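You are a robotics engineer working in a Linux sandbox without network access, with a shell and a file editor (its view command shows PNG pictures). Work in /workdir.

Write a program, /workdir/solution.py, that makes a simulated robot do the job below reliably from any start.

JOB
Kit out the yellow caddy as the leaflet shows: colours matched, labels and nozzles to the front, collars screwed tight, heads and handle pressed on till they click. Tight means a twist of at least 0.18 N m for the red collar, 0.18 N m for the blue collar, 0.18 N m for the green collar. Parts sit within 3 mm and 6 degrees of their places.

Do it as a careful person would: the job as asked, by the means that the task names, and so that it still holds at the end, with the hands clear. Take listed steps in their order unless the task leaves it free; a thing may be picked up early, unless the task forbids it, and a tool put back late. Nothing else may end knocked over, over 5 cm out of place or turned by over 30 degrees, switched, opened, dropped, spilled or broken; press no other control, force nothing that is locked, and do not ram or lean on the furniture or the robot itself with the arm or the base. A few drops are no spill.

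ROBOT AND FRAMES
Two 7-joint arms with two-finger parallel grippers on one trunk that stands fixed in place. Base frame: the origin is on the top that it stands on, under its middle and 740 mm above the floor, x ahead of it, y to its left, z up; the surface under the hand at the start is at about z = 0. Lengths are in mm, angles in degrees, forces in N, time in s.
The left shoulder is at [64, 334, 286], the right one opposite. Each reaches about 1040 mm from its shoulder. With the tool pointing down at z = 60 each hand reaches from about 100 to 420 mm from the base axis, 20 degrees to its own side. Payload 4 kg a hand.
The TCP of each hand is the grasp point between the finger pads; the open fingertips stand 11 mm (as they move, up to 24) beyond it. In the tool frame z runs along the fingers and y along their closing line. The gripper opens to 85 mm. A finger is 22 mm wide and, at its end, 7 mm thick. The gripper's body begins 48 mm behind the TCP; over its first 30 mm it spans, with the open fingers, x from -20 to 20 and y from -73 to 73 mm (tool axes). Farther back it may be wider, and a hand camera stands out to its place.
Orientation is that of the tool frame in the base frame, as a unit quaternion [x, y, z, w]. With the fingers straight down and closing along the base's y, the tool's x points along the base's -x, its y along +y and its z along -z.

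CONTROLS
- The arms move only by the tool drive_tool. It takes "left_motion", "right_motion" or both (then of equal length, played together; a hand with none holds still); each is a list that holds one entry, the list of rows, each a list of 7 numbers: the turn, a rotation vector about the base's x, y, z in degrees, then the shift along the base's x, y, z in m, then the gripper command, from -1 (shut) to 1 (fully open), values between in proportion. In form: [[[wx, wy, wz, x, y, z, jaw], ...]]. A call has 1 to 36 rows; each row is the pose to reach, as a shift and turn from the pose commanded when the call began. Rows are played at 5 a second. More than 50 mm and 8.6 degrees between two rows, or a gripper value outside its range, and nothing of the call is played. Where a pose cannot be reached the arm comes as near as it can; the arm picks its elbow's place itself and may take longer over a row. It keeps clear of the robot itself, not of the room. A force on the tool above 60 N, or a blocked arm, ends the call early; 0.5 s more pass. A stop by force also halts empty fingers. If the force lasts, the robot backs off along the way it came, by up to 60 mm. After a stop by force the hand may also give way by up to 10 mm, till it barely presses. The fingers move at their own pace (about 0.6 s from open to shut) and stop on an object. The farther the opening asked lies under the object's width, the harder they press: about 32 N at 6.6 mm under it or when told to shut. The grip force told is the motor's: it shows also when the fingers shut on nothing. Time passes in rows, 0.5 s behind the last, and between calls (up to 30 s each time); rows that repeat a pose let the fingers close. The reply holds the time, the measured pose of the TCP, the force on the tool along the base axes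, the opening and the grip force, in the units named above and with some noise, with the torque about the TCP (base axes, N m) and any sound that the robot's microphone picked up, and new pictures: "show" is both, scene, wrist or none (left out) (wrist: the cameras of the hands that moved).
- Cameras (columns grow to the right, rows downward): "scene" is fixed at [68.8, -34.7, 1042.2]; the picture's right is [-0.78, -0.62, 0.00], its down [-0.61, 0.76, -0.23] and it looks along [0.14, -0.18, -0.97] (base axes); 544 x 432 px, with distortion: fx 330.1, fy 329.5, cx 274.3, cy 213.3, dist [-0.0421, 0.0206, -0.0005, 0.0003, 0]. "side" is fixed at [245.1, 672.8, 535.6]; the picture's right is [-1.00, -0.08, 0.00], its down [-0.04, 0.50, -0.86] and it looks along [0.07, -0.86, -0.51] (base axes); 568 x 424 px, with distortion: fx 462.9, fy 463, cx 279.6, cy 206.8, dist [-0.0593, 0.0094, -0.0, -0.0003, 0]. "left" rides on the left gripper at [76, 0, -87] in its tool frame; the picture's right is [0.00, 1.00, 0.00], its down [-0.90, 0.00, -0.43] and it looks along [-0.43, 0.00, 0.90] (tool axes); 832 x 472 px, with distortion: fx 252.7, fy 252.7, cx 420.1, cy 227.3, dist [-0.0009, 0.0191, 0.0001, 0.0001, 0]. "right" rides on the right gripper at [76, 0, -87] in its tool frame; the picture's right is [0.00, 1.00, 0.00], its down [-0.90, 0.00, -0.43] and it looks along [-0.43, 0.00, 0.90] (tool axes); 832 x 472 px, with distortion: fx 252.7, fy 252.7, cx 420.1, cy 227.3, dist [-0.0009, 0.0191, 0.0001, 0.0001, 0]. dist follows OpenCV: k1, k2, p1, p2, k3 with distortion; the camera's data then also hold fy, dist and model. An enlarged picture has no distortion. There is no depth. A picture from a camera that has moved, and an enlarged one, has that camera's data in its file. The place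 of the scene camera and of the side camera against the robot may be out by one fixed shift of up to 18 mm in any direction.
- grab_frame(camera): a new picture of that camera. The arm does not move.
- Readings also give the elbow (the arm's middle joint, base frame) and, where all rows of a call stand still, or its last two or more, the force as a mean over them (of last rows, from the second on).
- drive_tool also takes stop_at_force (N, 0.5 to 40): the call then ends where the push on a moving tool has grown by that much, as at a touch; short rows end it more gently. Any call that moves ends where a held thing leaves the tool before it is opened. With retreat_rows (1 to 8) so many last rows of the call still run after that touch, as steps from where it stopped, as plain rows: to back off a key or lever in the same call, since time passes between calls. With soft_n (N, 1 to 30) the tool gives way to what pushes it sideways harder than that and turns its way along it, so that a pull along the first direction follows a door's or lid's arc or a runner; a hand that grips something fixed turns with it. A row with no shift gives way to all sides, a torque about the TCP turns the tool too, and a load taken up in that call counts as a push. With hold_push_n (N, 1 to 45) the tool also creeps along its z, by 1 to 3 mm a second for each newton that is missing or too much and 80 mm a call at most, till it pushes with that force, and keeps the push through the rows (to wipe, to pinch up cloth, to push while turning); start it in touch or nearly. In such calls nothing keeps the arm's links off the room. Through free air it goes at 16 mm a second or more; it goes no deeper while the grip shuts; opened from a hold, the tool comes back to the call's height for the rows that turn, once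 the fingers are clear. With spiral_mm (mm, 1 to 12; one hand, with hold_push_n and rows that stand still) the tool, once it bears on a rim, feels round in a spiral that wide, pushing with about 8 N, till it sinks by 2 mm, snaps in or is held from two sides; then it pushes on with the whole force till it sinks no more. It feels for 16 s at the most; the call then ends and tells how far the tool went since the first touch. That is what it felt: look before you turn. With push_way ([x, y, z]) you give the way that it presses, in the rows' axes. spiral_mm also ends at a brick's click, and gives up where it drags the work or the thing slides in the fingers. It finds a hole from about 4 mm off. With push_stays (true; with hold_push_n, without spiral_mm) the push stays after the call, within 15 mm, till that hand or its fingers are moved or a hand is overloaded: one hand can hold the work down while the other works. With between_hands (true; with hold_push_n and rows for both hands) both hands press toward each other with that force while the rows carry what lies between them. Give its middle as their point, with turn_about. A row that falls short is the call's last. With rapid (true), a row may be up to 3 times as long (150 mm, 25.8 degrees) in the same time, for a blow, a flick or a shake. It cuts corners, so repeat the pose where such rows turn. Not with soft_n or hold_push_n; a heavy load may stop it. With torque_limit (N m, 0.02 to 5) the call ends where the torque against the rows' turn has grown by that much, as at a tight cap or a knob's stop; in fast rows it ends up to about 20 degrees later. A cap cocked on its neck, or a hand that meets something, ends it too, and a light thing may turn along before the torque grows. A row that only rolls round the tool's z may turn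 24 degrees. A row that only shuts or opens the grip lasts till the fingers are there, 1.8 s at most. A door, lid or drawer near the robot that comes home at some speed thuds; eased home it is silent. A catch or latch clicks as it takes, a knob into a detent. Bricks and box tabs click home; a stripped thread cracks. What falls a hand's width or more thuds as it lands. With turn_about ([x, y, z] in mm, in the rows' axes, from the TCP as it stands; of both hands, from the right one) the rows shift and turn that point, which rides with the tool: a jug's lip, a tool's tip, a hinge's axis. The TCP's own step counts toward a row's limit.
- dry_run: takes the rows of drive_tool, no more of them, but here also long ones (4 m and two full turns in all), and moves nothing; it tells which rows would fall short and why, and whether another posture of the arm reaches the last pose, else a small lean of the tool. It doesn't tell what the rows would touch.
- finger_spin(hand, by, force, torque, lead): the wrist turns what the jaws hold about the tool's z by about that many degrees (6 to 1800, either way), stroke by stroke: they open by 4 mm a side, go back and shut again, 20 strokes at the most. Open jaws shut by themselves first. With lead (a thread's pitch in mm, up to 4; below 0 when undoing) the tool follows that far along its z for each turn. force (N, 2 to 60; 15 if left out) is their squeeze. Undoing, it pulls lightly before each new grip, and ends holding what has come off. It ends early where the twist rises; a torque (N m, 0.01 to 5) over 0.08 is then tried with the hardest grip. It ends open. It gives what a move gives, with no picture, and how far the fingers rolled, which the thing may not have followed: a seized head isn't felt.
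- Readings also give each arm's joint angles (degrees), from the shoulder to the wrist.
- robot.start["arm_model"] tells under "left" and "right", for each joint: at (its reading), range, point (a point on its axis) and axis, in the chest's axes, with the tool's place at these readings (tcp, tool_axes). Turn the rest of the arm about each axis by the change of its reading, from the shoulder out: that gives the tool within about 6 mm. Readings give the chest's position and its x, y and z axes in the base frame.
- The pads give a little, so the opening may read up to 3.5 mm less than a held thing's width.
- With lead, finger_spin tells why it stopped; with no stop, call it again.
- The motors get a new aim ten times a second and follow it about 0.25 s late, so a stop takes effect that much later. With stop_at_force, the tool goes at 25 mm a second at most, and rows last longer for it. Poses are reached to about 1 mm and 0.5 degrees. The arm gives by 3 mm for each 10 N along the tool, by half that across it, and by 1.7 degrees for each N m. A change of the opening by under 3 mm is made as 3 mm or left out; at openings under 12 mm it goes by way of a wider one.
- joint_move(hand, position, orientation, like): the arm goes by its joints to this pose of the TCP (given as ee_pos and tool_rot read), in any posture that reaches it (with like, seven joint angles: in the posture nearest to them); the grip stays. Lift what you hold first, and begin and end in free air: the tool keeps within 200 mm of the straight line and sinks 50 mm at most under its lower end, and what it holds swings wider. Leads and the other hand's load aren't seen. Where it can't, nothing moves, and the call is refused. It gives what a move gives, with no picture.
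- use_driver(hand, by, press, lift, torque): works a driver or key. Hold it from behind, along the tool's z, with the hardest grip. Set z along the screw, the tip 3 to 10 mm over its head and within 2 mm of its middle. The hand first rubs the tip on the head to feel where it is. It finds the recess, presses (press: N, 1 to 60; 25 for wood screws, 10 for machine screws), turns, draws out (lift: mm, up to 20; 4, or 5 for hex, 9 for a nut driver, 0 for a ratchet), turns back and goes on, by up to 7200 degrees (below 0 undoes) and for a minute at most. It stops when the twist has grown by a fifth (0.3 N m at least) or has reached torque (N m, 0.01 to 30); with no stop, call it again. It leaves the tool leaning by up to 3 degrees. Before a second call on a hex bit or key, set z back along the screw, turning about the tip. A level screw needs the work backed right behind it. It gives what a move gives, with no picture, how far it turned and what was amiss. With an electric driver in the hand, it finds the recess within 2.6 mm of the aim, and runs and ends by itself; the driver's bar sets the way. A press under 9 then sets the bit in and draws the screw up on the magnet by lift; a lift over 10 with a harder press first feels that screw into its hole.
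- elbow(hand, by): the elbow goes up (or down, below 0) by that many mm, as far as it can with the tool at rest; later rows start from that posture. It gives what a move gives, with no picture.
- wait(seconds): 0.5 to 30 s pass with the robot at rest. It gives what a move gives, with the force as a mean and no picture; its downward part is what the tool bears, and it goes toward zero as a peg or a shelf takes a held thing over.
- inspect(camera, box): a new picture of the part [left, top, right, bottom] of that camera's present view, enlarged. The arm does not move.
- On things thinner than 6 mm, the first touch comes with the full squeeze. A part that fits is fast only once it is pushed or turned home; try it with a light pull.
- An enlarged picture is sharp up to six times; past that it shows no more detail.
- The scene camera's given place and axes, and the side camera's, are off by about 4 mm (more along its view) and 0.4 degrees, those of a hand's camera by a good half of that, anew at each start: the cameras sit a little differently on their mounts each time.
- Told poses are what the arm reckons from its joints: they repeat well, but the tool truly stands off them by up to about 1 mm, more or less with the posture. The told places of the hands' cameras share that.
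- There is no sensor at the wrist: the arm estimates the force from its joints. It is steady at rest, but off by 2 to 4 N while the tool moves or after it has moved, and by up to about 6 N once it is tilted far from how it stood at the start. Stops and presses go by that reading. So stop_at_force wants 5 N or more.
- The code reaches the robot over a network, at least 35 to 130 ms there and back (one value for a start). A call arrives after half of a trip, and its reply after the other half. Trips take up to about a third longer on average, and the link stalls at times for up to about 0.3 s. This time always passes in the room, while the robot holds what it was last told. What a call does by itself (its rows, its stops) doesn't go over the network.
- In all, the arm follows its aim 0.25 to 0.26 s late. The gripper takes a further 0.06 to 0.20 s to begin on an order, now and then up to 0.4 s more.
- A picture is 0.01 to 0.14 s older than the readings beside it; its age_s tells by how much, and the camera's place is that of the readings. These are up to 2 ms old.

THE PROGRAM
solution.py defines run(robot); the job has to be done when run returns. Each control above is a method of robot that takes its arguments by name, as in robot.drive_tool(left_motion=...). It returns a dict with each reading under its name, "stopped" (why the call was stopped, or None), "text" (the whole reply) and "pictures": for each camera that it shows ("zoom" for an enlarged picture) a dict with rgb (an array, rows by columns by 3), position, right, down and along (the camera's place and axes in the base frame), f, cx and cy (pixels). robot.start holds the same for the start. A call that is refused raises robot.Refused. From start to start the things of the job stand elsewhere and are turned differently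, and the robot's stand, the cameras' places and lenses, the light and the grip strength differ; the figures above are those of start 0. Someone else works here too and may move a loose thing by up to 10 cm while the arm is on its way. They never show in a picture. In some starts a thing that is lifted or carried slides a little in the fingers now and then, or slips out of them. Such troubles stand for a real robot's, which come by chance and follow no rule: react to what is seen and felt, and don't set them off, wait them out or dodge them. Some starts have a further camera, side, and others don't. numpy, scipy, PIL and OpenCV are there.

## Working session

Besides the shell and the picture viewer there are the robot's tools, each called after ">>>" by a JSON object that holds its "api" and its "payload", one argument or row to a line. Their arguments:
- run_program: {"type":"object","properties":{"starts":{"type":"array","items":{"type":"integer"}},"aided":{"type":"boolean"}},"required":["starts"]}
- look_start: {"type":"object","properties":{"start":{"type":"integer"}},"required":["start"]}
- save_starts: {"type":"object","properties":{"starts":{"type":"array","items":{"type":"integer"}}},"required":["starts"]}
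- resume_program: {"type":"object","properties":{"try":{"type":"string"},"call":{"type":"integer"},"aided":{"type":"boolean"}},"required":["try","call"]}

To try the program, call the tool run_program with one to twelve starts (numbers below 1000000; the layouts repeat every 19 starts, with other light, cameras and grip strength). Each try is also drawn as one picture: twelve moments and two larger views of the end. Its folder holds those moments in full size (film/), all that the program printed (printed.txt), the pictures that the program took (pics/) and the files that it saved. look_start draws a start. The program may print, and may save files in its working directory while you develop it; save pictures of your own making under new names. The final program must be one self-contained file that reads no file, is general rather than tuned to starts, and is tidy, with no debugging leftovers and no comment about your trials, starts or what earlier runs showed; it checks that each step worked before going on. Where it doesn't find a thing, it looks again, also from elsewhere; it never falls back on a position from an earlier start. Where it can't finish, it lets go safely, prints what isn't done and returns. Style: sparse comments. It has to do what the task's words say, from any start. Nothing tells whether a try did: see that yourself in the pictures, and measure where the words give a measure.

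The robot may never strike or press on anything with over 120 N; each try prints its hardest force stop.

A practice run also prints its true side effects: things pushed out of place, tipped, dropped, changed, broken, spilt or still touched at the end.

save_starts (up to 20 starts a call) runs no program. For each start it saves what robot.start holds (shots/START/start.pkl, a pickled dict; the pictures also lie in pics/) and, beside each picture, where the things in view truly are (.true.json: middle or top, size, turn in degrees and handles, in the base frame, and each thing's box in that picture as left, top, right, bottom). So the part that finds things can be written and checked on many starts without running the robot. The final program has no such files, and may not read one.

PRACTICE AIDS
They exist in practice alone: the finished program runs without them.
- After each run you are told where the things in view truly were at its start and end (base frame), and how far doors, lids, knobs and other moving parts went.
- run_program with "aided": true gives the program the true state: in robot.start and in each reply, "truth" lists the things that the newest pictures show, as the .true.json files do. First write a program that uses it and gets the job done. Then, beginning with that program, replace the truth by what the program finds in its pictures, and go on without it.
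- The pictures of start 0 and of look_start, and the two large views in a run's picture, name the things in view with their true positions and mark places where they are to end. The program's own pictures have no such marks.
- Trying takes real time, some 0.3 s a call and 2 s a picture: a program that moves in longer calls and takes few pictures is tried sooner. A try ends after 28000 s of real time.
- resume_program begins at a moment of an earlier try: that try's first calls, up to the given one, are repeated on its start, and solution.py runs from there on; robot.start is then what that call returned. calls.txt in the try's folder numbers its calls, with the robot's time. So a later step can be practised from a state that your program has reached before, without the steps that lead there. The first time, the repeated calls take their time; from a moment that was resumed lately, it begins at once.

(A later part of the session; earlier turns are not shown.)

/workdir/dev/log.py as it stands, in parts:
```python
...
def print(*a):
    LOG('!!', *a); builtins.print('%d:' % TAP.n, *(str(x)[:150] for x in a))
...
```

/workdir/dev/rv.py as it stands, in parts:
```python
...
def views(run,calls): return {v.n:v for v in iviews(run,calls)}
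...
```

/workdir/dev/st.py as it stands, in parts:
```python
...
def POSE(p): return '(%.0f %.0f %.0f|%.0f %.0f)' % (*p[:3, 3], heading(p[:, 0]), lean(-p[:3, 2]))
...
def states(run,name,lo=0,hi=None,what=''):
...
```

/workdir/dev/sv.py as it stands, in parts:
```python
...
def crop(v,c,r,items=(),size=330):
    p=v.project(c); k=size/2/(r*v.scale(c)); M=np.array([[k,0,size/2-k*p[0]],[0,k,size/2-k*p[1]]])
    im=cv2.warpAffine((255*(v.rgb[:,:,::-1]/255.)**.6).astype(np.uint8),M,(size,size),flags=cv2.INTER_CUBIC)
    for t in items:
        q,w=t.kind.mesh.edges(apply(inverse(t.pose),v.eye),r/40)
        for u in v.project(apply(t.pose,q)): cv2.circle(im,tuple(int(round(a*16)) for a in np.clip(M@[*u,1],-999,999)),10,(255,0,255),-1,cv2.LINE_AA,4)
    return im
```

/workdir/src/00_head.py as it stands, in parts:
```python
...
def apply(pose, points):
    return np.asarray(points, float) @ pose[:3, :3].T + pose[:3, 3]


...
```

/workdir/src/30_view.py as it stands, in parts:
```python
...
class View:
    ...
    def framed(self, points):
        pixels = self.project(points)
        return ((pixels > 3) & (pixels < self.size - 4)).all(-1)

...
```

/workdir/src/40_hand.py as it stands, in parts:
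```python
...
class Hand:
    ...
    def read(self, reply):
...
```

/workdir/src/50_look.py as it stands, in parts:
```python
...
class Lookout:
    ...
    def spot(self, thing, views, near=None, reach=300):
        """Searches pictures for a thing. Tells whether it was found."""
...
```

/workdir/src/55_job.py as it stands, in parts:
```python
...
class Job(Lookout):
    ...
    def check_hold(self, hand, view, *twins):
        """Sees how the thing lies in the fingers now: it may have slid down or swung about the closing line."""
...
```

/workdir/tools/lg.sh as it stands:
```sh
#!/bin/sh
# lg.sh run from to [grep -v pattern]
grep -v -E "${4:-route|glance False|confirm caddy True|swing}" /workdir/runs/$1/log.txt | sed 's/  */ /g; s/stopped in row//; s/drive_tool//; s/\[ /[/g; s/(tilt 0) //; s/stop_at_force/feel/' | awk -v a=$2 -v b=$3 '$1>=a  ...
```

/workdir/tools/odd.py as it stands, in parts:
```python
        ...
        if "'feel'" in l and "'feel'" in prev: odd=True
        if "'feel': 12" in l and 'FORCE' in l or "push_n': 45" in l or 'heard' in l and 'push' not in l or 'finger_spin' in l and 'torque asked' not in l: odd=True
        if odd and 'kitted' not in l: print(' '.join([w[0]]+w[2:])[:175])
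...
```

>>> {"api": "run_program", "payload": {
  "starts": [61,62,63,64,65,66],
  "aided": true
}}

```text
start 61: the program ran to its end; ended at 1120 s after 718 calls; force stops 0; side effects: none; picture: runs/025_start61/film.png
truly, at the start (base frame, mm): cleaning caddy middle [305.0, 132.0, 29.0], turned -91.0 degrees; red-banded sprayer bottle middle [476.0, 421.0, 70.0], turned -69.0 degrees; dip tube middle [331.0, -109.0, 88.0], turned -77.0 degrees; blue-banded sprayer bottle middle [464.0, 306.0, 70.0], turned -25.0 degrees; dip tube middle [346.0, -171.0, 88.0], turned -77.0 degrees; green-banded sprayer bottle middle [278.0, 505.0, 70.0], turned 27.0 degrees; dip tube middle [361.0, -234.0, 88.0], turned -77.0 degrees; scrubbing brush middle [307.0, 355.0, 59.0], turned -49.0 degrees; pumice block middle [165.0, 238.0, 38.0], turned 83.0 degrees; red collar middle [189.0, -199.0, 19.0], turned 90.0 degrees; red trigger head middle [287.0, -251.0, 46.0], turned -77.0 degrees; blue collar middle [217.0, -267.0, 19.0], turned -77.0 degrees; blue trigger head middle [258.0, -126.0, 46.0], turned -77.0 degrees; green collar middle [187.0, -143.0, 19.0], turned -77.0 degrees; green trigger head middle [272.0, -188.0, 46.0], turned -77.0 degrees; caddy handle middle [414.0, -186.0, 125.0], turned -77.0 degrees
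truly, at the end (base frame, mm): cleaning caddy middle [304.0, 132.0, 29.0], turned -91.0 degrees; red-banded sprayer bottle middle [268.0, 224.0, 82.0], turned -92.0 degrees; dip tube middle [269.0, 224.0, 103.0], turned -45.0 degrees; blue-banded sprayer bottle middle [266.0, 133.0, 82.0], turned -91.0 degrees; dip tube middle [266.0, 134.0, 103.0], turned -37.0 degrees; green-banded sprayer bottle middle [264.0, 41.0, 82.0], turned -91.0 degrees; dip tube middle [265.0, 40.0, 103.0], turned -29.0 degrees; scrubbing brush middle [348.0, 222.0, 71.0], turned -95.0 degrees; pumice block middle [344.0, 40.0, 50.0], turned -91.0 degrees; red collar middle [268.0, 224.0, 146.0], turned -139.0 degrees; red trigger head middle [258.0, 225.0, 170.0], turned -91.0 degrees; blue collar middle [266.0, 133.0, 146.0], turned 7.0 degrees; blue trigger head middle [256.0, 134.0, 170.0], turned -91.0 degrees; green collar middle [264.0, 41.0, 146.0], turned -119.0 degrees; green trigger head middle [254.0, 40.0, 170.0], turned -91.0 degrees; caddy handle middle [346.0, 131.0, 129.0], turned 89.0 degrees
718: The caddy is kitted out.

start 62: the program ran to its end; ended at 2161 s after 1309 calls; force stops 0; side effects: none; picture: runs/025_start62/film.png
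truly, at the start (base frame, mm): cleaning caddy middle [236.0, 173.0, 29.0], turned 90.0 degrees; red-banded sprayer bottle middle [412.0, 503.0, 70.0], turned 39.0 degrees; dip tube middle [377.0, -63.0, 88.0], turned -84.0 degrees; blue-banded sprayer bottle middle [33.0, 175.0, 70.0], turned -33.0 degrees; dip tube middle [384.0, -126.0, 88.0], turned -84.0 degrees; green-banded sprayer bottle middle [389.0, 297.0, 70.0], turned 158.0 degrees; dip tube middle [391.0, -190.0, 88.0], turned -84.0 degrees; scrubbing brush middle [290.0, 455.0, 59.0], turned 170.0 degrees; pumice block middle [223.0, 417.0, 38.0], turned -105.0 degrees; red collar middle [237.0, -143.0, 19.0], turned -84.0 degrees; red trigger head middle [316.0, -198.0, 46.0], turned -84.0 degrees; blue collar middle [244.0, -207.0, 19.0], turned -84.0 degrees; blue trigger head middle [302.0, -71.0, 46.0], turned -84.0 degrees; green collar middle [226.0, -61.0, 19.0], turned 176.0 degrees; green trigger head middle [309.0, -135.0, 46.0], turned -84.0 degrees; caddy handle middle [450.0, -149.0, 125.0], turned -84.0 degrees
truly, at the end (base frame, mm): cleaning caddy middle [236.0, 173.0, 29.0], turned 90.0 degrees; red-banded sprayer bottle middle [273.0, 81.0, 82.0], turned 90.0 degrees; dip tube middle [273.0, 173.0, 103.0], turned -71.0 degrees; blue-banded sprayer bottle middle [273.0, 174.0, 82.0], turned 90.0 degrees; dip tube middle [272.0, 81.0, 103.0], turned -52.0 degrees; green-banded sprayer bottle middle [275.0, 265.0, 82.0], turned 90.0 degrees; dip tube middle [275.0, 266.0, 103.0], turned -23.0 degrees; scrubbing brush middle [194.0, 82.0, 71.0], turned 95.0 degrees; pumice block middle [195.0, 265.0, 50.0], turned -91.0 degrees; red collar middle [273.0, 81.0, 146.0], turned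 22.0 degrees; red trigger head middle [282.0, 81.0, 170.0], turned 90.0 degrees; blue collar middle [273.0, 174.0, 146.0], turned -37.0 degrees; blue trigger head middle [283.0, 173.0, 170.0], turned 89.0 degrees; green collar middle [275.0, 265.0, 146.0], turned -61.0 degrees; green trigger head middle [285.0, 266.0, 170.0], turned 90.0 degrees; caddy handle middle [144.0, 221.0, 32.0], turned -101.0 degrees
1049: Setback: the handle is nowhere to be seen
1310: CRASH tion.py", line 1880, in f
    if s.n == CAP[0]: raise RuntimeError('CAP')
                      ^^^^^^^^^^^^^^^^^^^^^^^^^
RuntimeError: CAP

start 63: the program ran to its end; ended at 987 s after 593 calls; force stops 0; side effects: none; picture: runs/025_start63/film.png
truly, at the start (base frame, mm): cleaning caddy middle [239.0, -14.0, 29.0], turned 5.0 degrees; red-banded sprayer bottle middle [311.0, 278.0, 70.0], turned -64.0 degrees; dip tube middle [317.0, -186.0, 88.0], turned -85.0 degrees; blue-banded sprayer bottle middle [367.0, 151.0, 70.0], turned 24.0 degrees; dip tube middle [323.0, -249.0, 88.0], turned -85.0 degrees; green-banded sprayer bottle middle [449.0, 365.0, 70.0], turned 126.0 degrees; dip tube middle [329.0, -313.0, 88.0], turned -85.0 degrees; scrubbing brush middle [87.0, 164.0, 59.0], turned -174.0 degrees; pumice block middle [245.0, 150.0, 38.0], turned -117.0 degrees; red collar middle [176.0, -263.0, 19.0], turned -85.0 degrees; red trigger head middle [254.0, -320.0, 46.0], turned -85.0 degrees; blue collar middle [182.0, -327.0, 19.0], turned -85.0 degrees; blue trigger head middle [242.0, -193.0, 46.0], turned -85.0 degrees; green collar middle [170.0, -199.0, 19.0], turned -85.0 degrees; green trigger head middle [248.0, -256.0, 46.0], turned -85.0 degrees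; caddy handle middle [389.0, -273.0, 125.0], turned -85.0 degrees
truly, at the end (base frame, mm): cleaning caddy middle [239.0, -14.0, 29.0], turned 5.0 degrees; red-banded sprayer bottle middle [152.0, -61.0, 82.0], turned 5.0 degrees; dip tube middle [152.0, -60.0, 103.0], turned -84.0 degrees; blue-banded sprayer bottle middle [243.0, -52.0, 82.0], turned 3.0 degrees; dip tube middle [335.0, -44.0, 103.0], turned -59.0 degrees; green-banded sprayer bottle middle [335.0, -44.0, 82.0], turned 5.0 degrees; dip tube middle [243.0, -53.0, 103.0], turned -15.0 degrees; scrubbing brush middle [143.0, 19.0, 71.0], turned 162.0 degrees; pumice block middle [327.0, 36.0, 50.0], turned 5.0 degrees; red collar middle [152.0, -61.0, 146.0], turned -92.0 degrees; red trigger head middle [153.0, -71.0, 170.0], turned 5.0 degrees; blue collar middle [243.0, -52.0, 146.0], turned -68.0 degrees; blue trigger head middle [244.0, -62.0, 169.0], turned 6.0 degrees; green collar middle [335.0, -44.0, 146.0], turned -76.0 degrees; green trigger head middle [336.0, -54.0, 170.0], turned 5.0 degrees; caddy handle middle [236.0, 28.0, 129.0], turned 5.0 degrees
593: The caddy is kitted out.

start 64: the program ran to its end; ended at 1128 s after 688 calls; force stops 0; side effects: none; picture: runs/025_start64/film.png
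truly, at the start (base frame, mm): cleaning caddy middle [227.0, 53.0, 29.0], turned -86.0 degrees; red-banded sprayer bottle middle [363.0, 159.0, 70.0], turned -84.0 degrees; dip tube middle [331.0, -172.0, 88.0], turned -83.0 degrees; blue-banded sprayer bottle middle [224.0, 284.0, 70.0], turned -19.0 degrees; dip tube middle [339.0, -235.0, 88.0], turned -83.0 degrees; green-banded sprayer bottle middle [45.0, 178.0, 70.0], turned 111.0 degrees; dip tube middle [347.0, -299.0, 88.0], turned -83.0 degrees; scrubbing brush middle [404.0, 441.0, 59.0], turned -125.0 degrees; pumice block middle [171.0, 417.0, 38.0], turned 151.0 degrees; red collar middle [192.0, -254.0, 19.0], turned -83.0 degrees; red trigger head middle [272.0, -308.0, 46.0], turned -83.0 degrees; blue collar middle [200.0, -317.0, 19.0], turned -83.0 degrees; blue trigger head middle [256.0, -181.0, 46.0], turned -83.0 degrees; green collar middle [184.0, -190.0, 19.0], turned -83.0 degrees; green trigger head middle [264.0, -245.0, 46.0], turned -83.0 degrees; caddy handle middle [405.0, -257.0, 125.0], turned -83.0 degrees
truly, at the end (base frame, mm): cleaning caddy middle [227.0, 53.0, 29.0], turned -86.0 degrees; red-banded sprayer bottle middle [183.0, 143.0, 82.0], turned -86.0 degrees; dip tube middle [190.0, 52.0, 103.0], turned -45.0 degrees; blue-banded sprayer bottle middle [190.0, 50.0, 82.0], turned -86.0 degrees; dip tube middle [183.0, 143.0, 103.0], turned -21.0 degrees; green-banded sprayer bottle middle [195.0, -41.0, 82.0], turned -88.0 degrees; dip tube middle [195.0, -41.0, 103.0], turned -19.0 degrees; scrubbing brush middle [264.0, 148.0, 71.0], turned -130.0 degrees; pumice block middle [275.0, -35.0, 50.0], turned 93.0 degrees; red collar middle [183.0, 143.0, 146.0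], turned -93.0 degrees; red trigger head middle [173.0, 143.0, 170.0], turned -86.0 degrees; blue collar middle [190.0, 50.0, 146.0], turned -82.0 degrees; blue trigger head middle [180.0, 51.0, 170.0], turned -87.0 degrees; green collar middle [195.0, -41.0, 146.0], turned -14.0 degrees; green trigger head middle [185.0, -41.0, 170.0], turned -86.0 degrees; caddy handle middle [269.0, 56.0, 129.0], turned -87.0 degrees
688: The caddy is kitted out.

start 65: the program ran to its end; ended at 936 s after 560 calls; force stops 0; side effects: none; picture: runs/025_start65/film.png
truly, at the start (base frame, mm): cleaning caddy middle [335.0, 8.0, 29.0], turned 177.0 degrees; red-banded sprayer bottle middle [301.0, 282.0, 70.0], turned 42.0 degrees; dip tube middle [373.0, -217.0, 88.0], turned -95.0 degrees; blue-banded sprayer bottle middle [392.0, 320.0, 70.0], turned 168.0 degrees; dip tube middle [367.0, -281.0, 88.0], turned -95.0 degrees; green-banded sprayer bottle middle [200.0, 294.0, 70.0], turned 114.0 degrees; dip tube middle [361.0, -345.0, 88.0], turned -95.0 degrees; scrubbing brush middle [112.0, 102.0, 59.0], turned 155.0 degrees; pumice block middle [247.0, 178.0, 38.0], turned 18.0 degrees; red collar middle [219.0, -267.0, 19.0], turned -95.0 degrees; red trigger head middle [285.0, -338.0, 46.0], turned -95.0 degrees; blue collar middle [213.0, -331.0, 19.0], turned -95.0 degrees; blue trigger head middle [298.0, -210.0, 46.0], turned -95.0 degrees; green collar middle [226.0, -203.0, 19.0], turned -95.0 degrees; green trigger head middle [292.0, -274.0, 46.0], turned -95.0 degrees; caddy handle middle [427.0, -317.0, 125.0], turned -95.0 degrees
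truly, at the end (base frame, mm): cleaning caddy middle [335.0, 8.0, 29.0], turned 177.0 degrees; red-banded sprayer bottle middle [430.0, 41.0, 82.0], turned 177.0 degrees; dip tube middle [429.0, 41.0, 103.0], turned -66.0 degrees; blue-banded sprayer bottle middle [337.0, 47.0, 82.0], turned 176.0 degrees; dip tube middle [337.0, 46.0, 103.0], turned -63.0 degrees; green-banded sprayer bottle middle [245.0, 51.0, 82.0], turned 179.0 degrees; dip tube middle [245.0, 50.0, 103.0], turned -20.0 degrees; scrubbing brush middle [425.0, -39.0, 71.0], turned 107.0 degrees; pumice block middle [241.0, -30.0, 50.0], turned 178.0 degrees; red collar middle [430.0, 41.0, 146.0], turned -24.0 degrees; red trigger head middle [430.0, 51.0, 170.0], turned 177.0 degrees; blue collar middle [337.0, 47.0, 146.0], turned -27.0 degrees; blue trigger head middle [338.0, 57.0, 170.0], turned 177.0 degrees; green collar middle [245.0, 51.0, 146.0], turned -71.0 degrees; green trigger head middle [245.0, 61.0, 170.0], turned 176.0 degrees; caddy handle middle [333.0, -34.0, 129.0], turned -3.0 degrees
560: The caddy is kitted out.

start 66: the program ran to its end; ended at 1150 s after 699 calls; force stops 0; side effects: none; picture: runs/025_start66/film.png
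truly, at the start (base frame, mm): cleaning caddy middle [305.0, 120.0, 29.0], turned -90.0 degrees; red-banded sprayer bottle middle [175.0, 319.0, 70.0], turned -30.0 degrees; dip tube middle [294.0, -67.0, 88.0], turned -92.0 degrees; blue-banded sprayer bottle middle [396.0, 333.0, 70.0], turned 135.0 degrees; dip tube middle [292.0, -131.0, 88.0], turned -92.0 degrees; green-banded sprayer bottle middle [303.0, 427.0, 70.0], turned 149.0 degrees; dip tube middle [290.0, -195.0, 88.0], turned -92.0 degrees; scrubbing brush middle [438.0, 497.0, 59.0], turned -73.0 degrees; pumice block middle [421.0, 227.0, 38.0], turned -87.0 degrees; red collar middle [144.0, -126.0, 19.0], turned -92.0 degrees; red trigger head middle [215.0, -192.0, 46.0], turned -92.0 degrees; blue collar middle [127.0, -192.0, 19.0], turned 70.0 degrees; blue trigger head middle [219.0, -65.0, 46.0], turned -92.0 degrees; green collar middle [146.0, -62.0, 19.0], turned -92.0 degrees; green trigger head middle [217.0, -128.0, 46.0], turned -92.0 degrees; caddy handle middle [354.0, -163.0, 125.0], turned -92.0 degrees
truly, at the end (base frame, mm): cleaning caddy middle [305.0, 120.0, 29.0], turned -90.0 degrees; red-banded sprayer bottle middle [266.0, 212.0, 82.0], turned -90.0 degrees; dip tube middle [267.0, 121.0, 103.0], turned -79.0 degrees; blue-banded sprayer bottle middle [268.0, 121.0, 82.0], turned -90.0 degrees; dip tube middle [267.0, 211.0, 103.0], turned -39.0 degrees; green-banded sprayer bottle middle [266.0, 28.0, 82.0], turned -90.0 degrees; dip tube middle [266.0, 28.0, 103.0], turned -67.0 degrees; scrubbing brush middle [348.0, 213.0, 71.0], turned -45.0 degrees; pumice block middle [346.0, 29.0, 50.0], turned -90.0 degrees; red collar middle [266.0, 212.0, 146.0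], turned 32.0 degrees; red trigger head middle [256.0, 211.0, 170.0], turned -90.0 degrees; blue collar middle [268.0, 121.0, 146.0], turned 31.0 degrees; blue trigger head middle [258.0, 121.0, 169.0], turned -90.0 degrees; green collar middle [266.0, 28.0, 147.0], turned 30.0 degrees; green trigger head middle [256.0, 28.0, 171.0], turned -89.0 degrees; caddy handle middle [347.0, 120.0, 129.0], turned -90.0 degrees
699: The caddy is kitted out.
```

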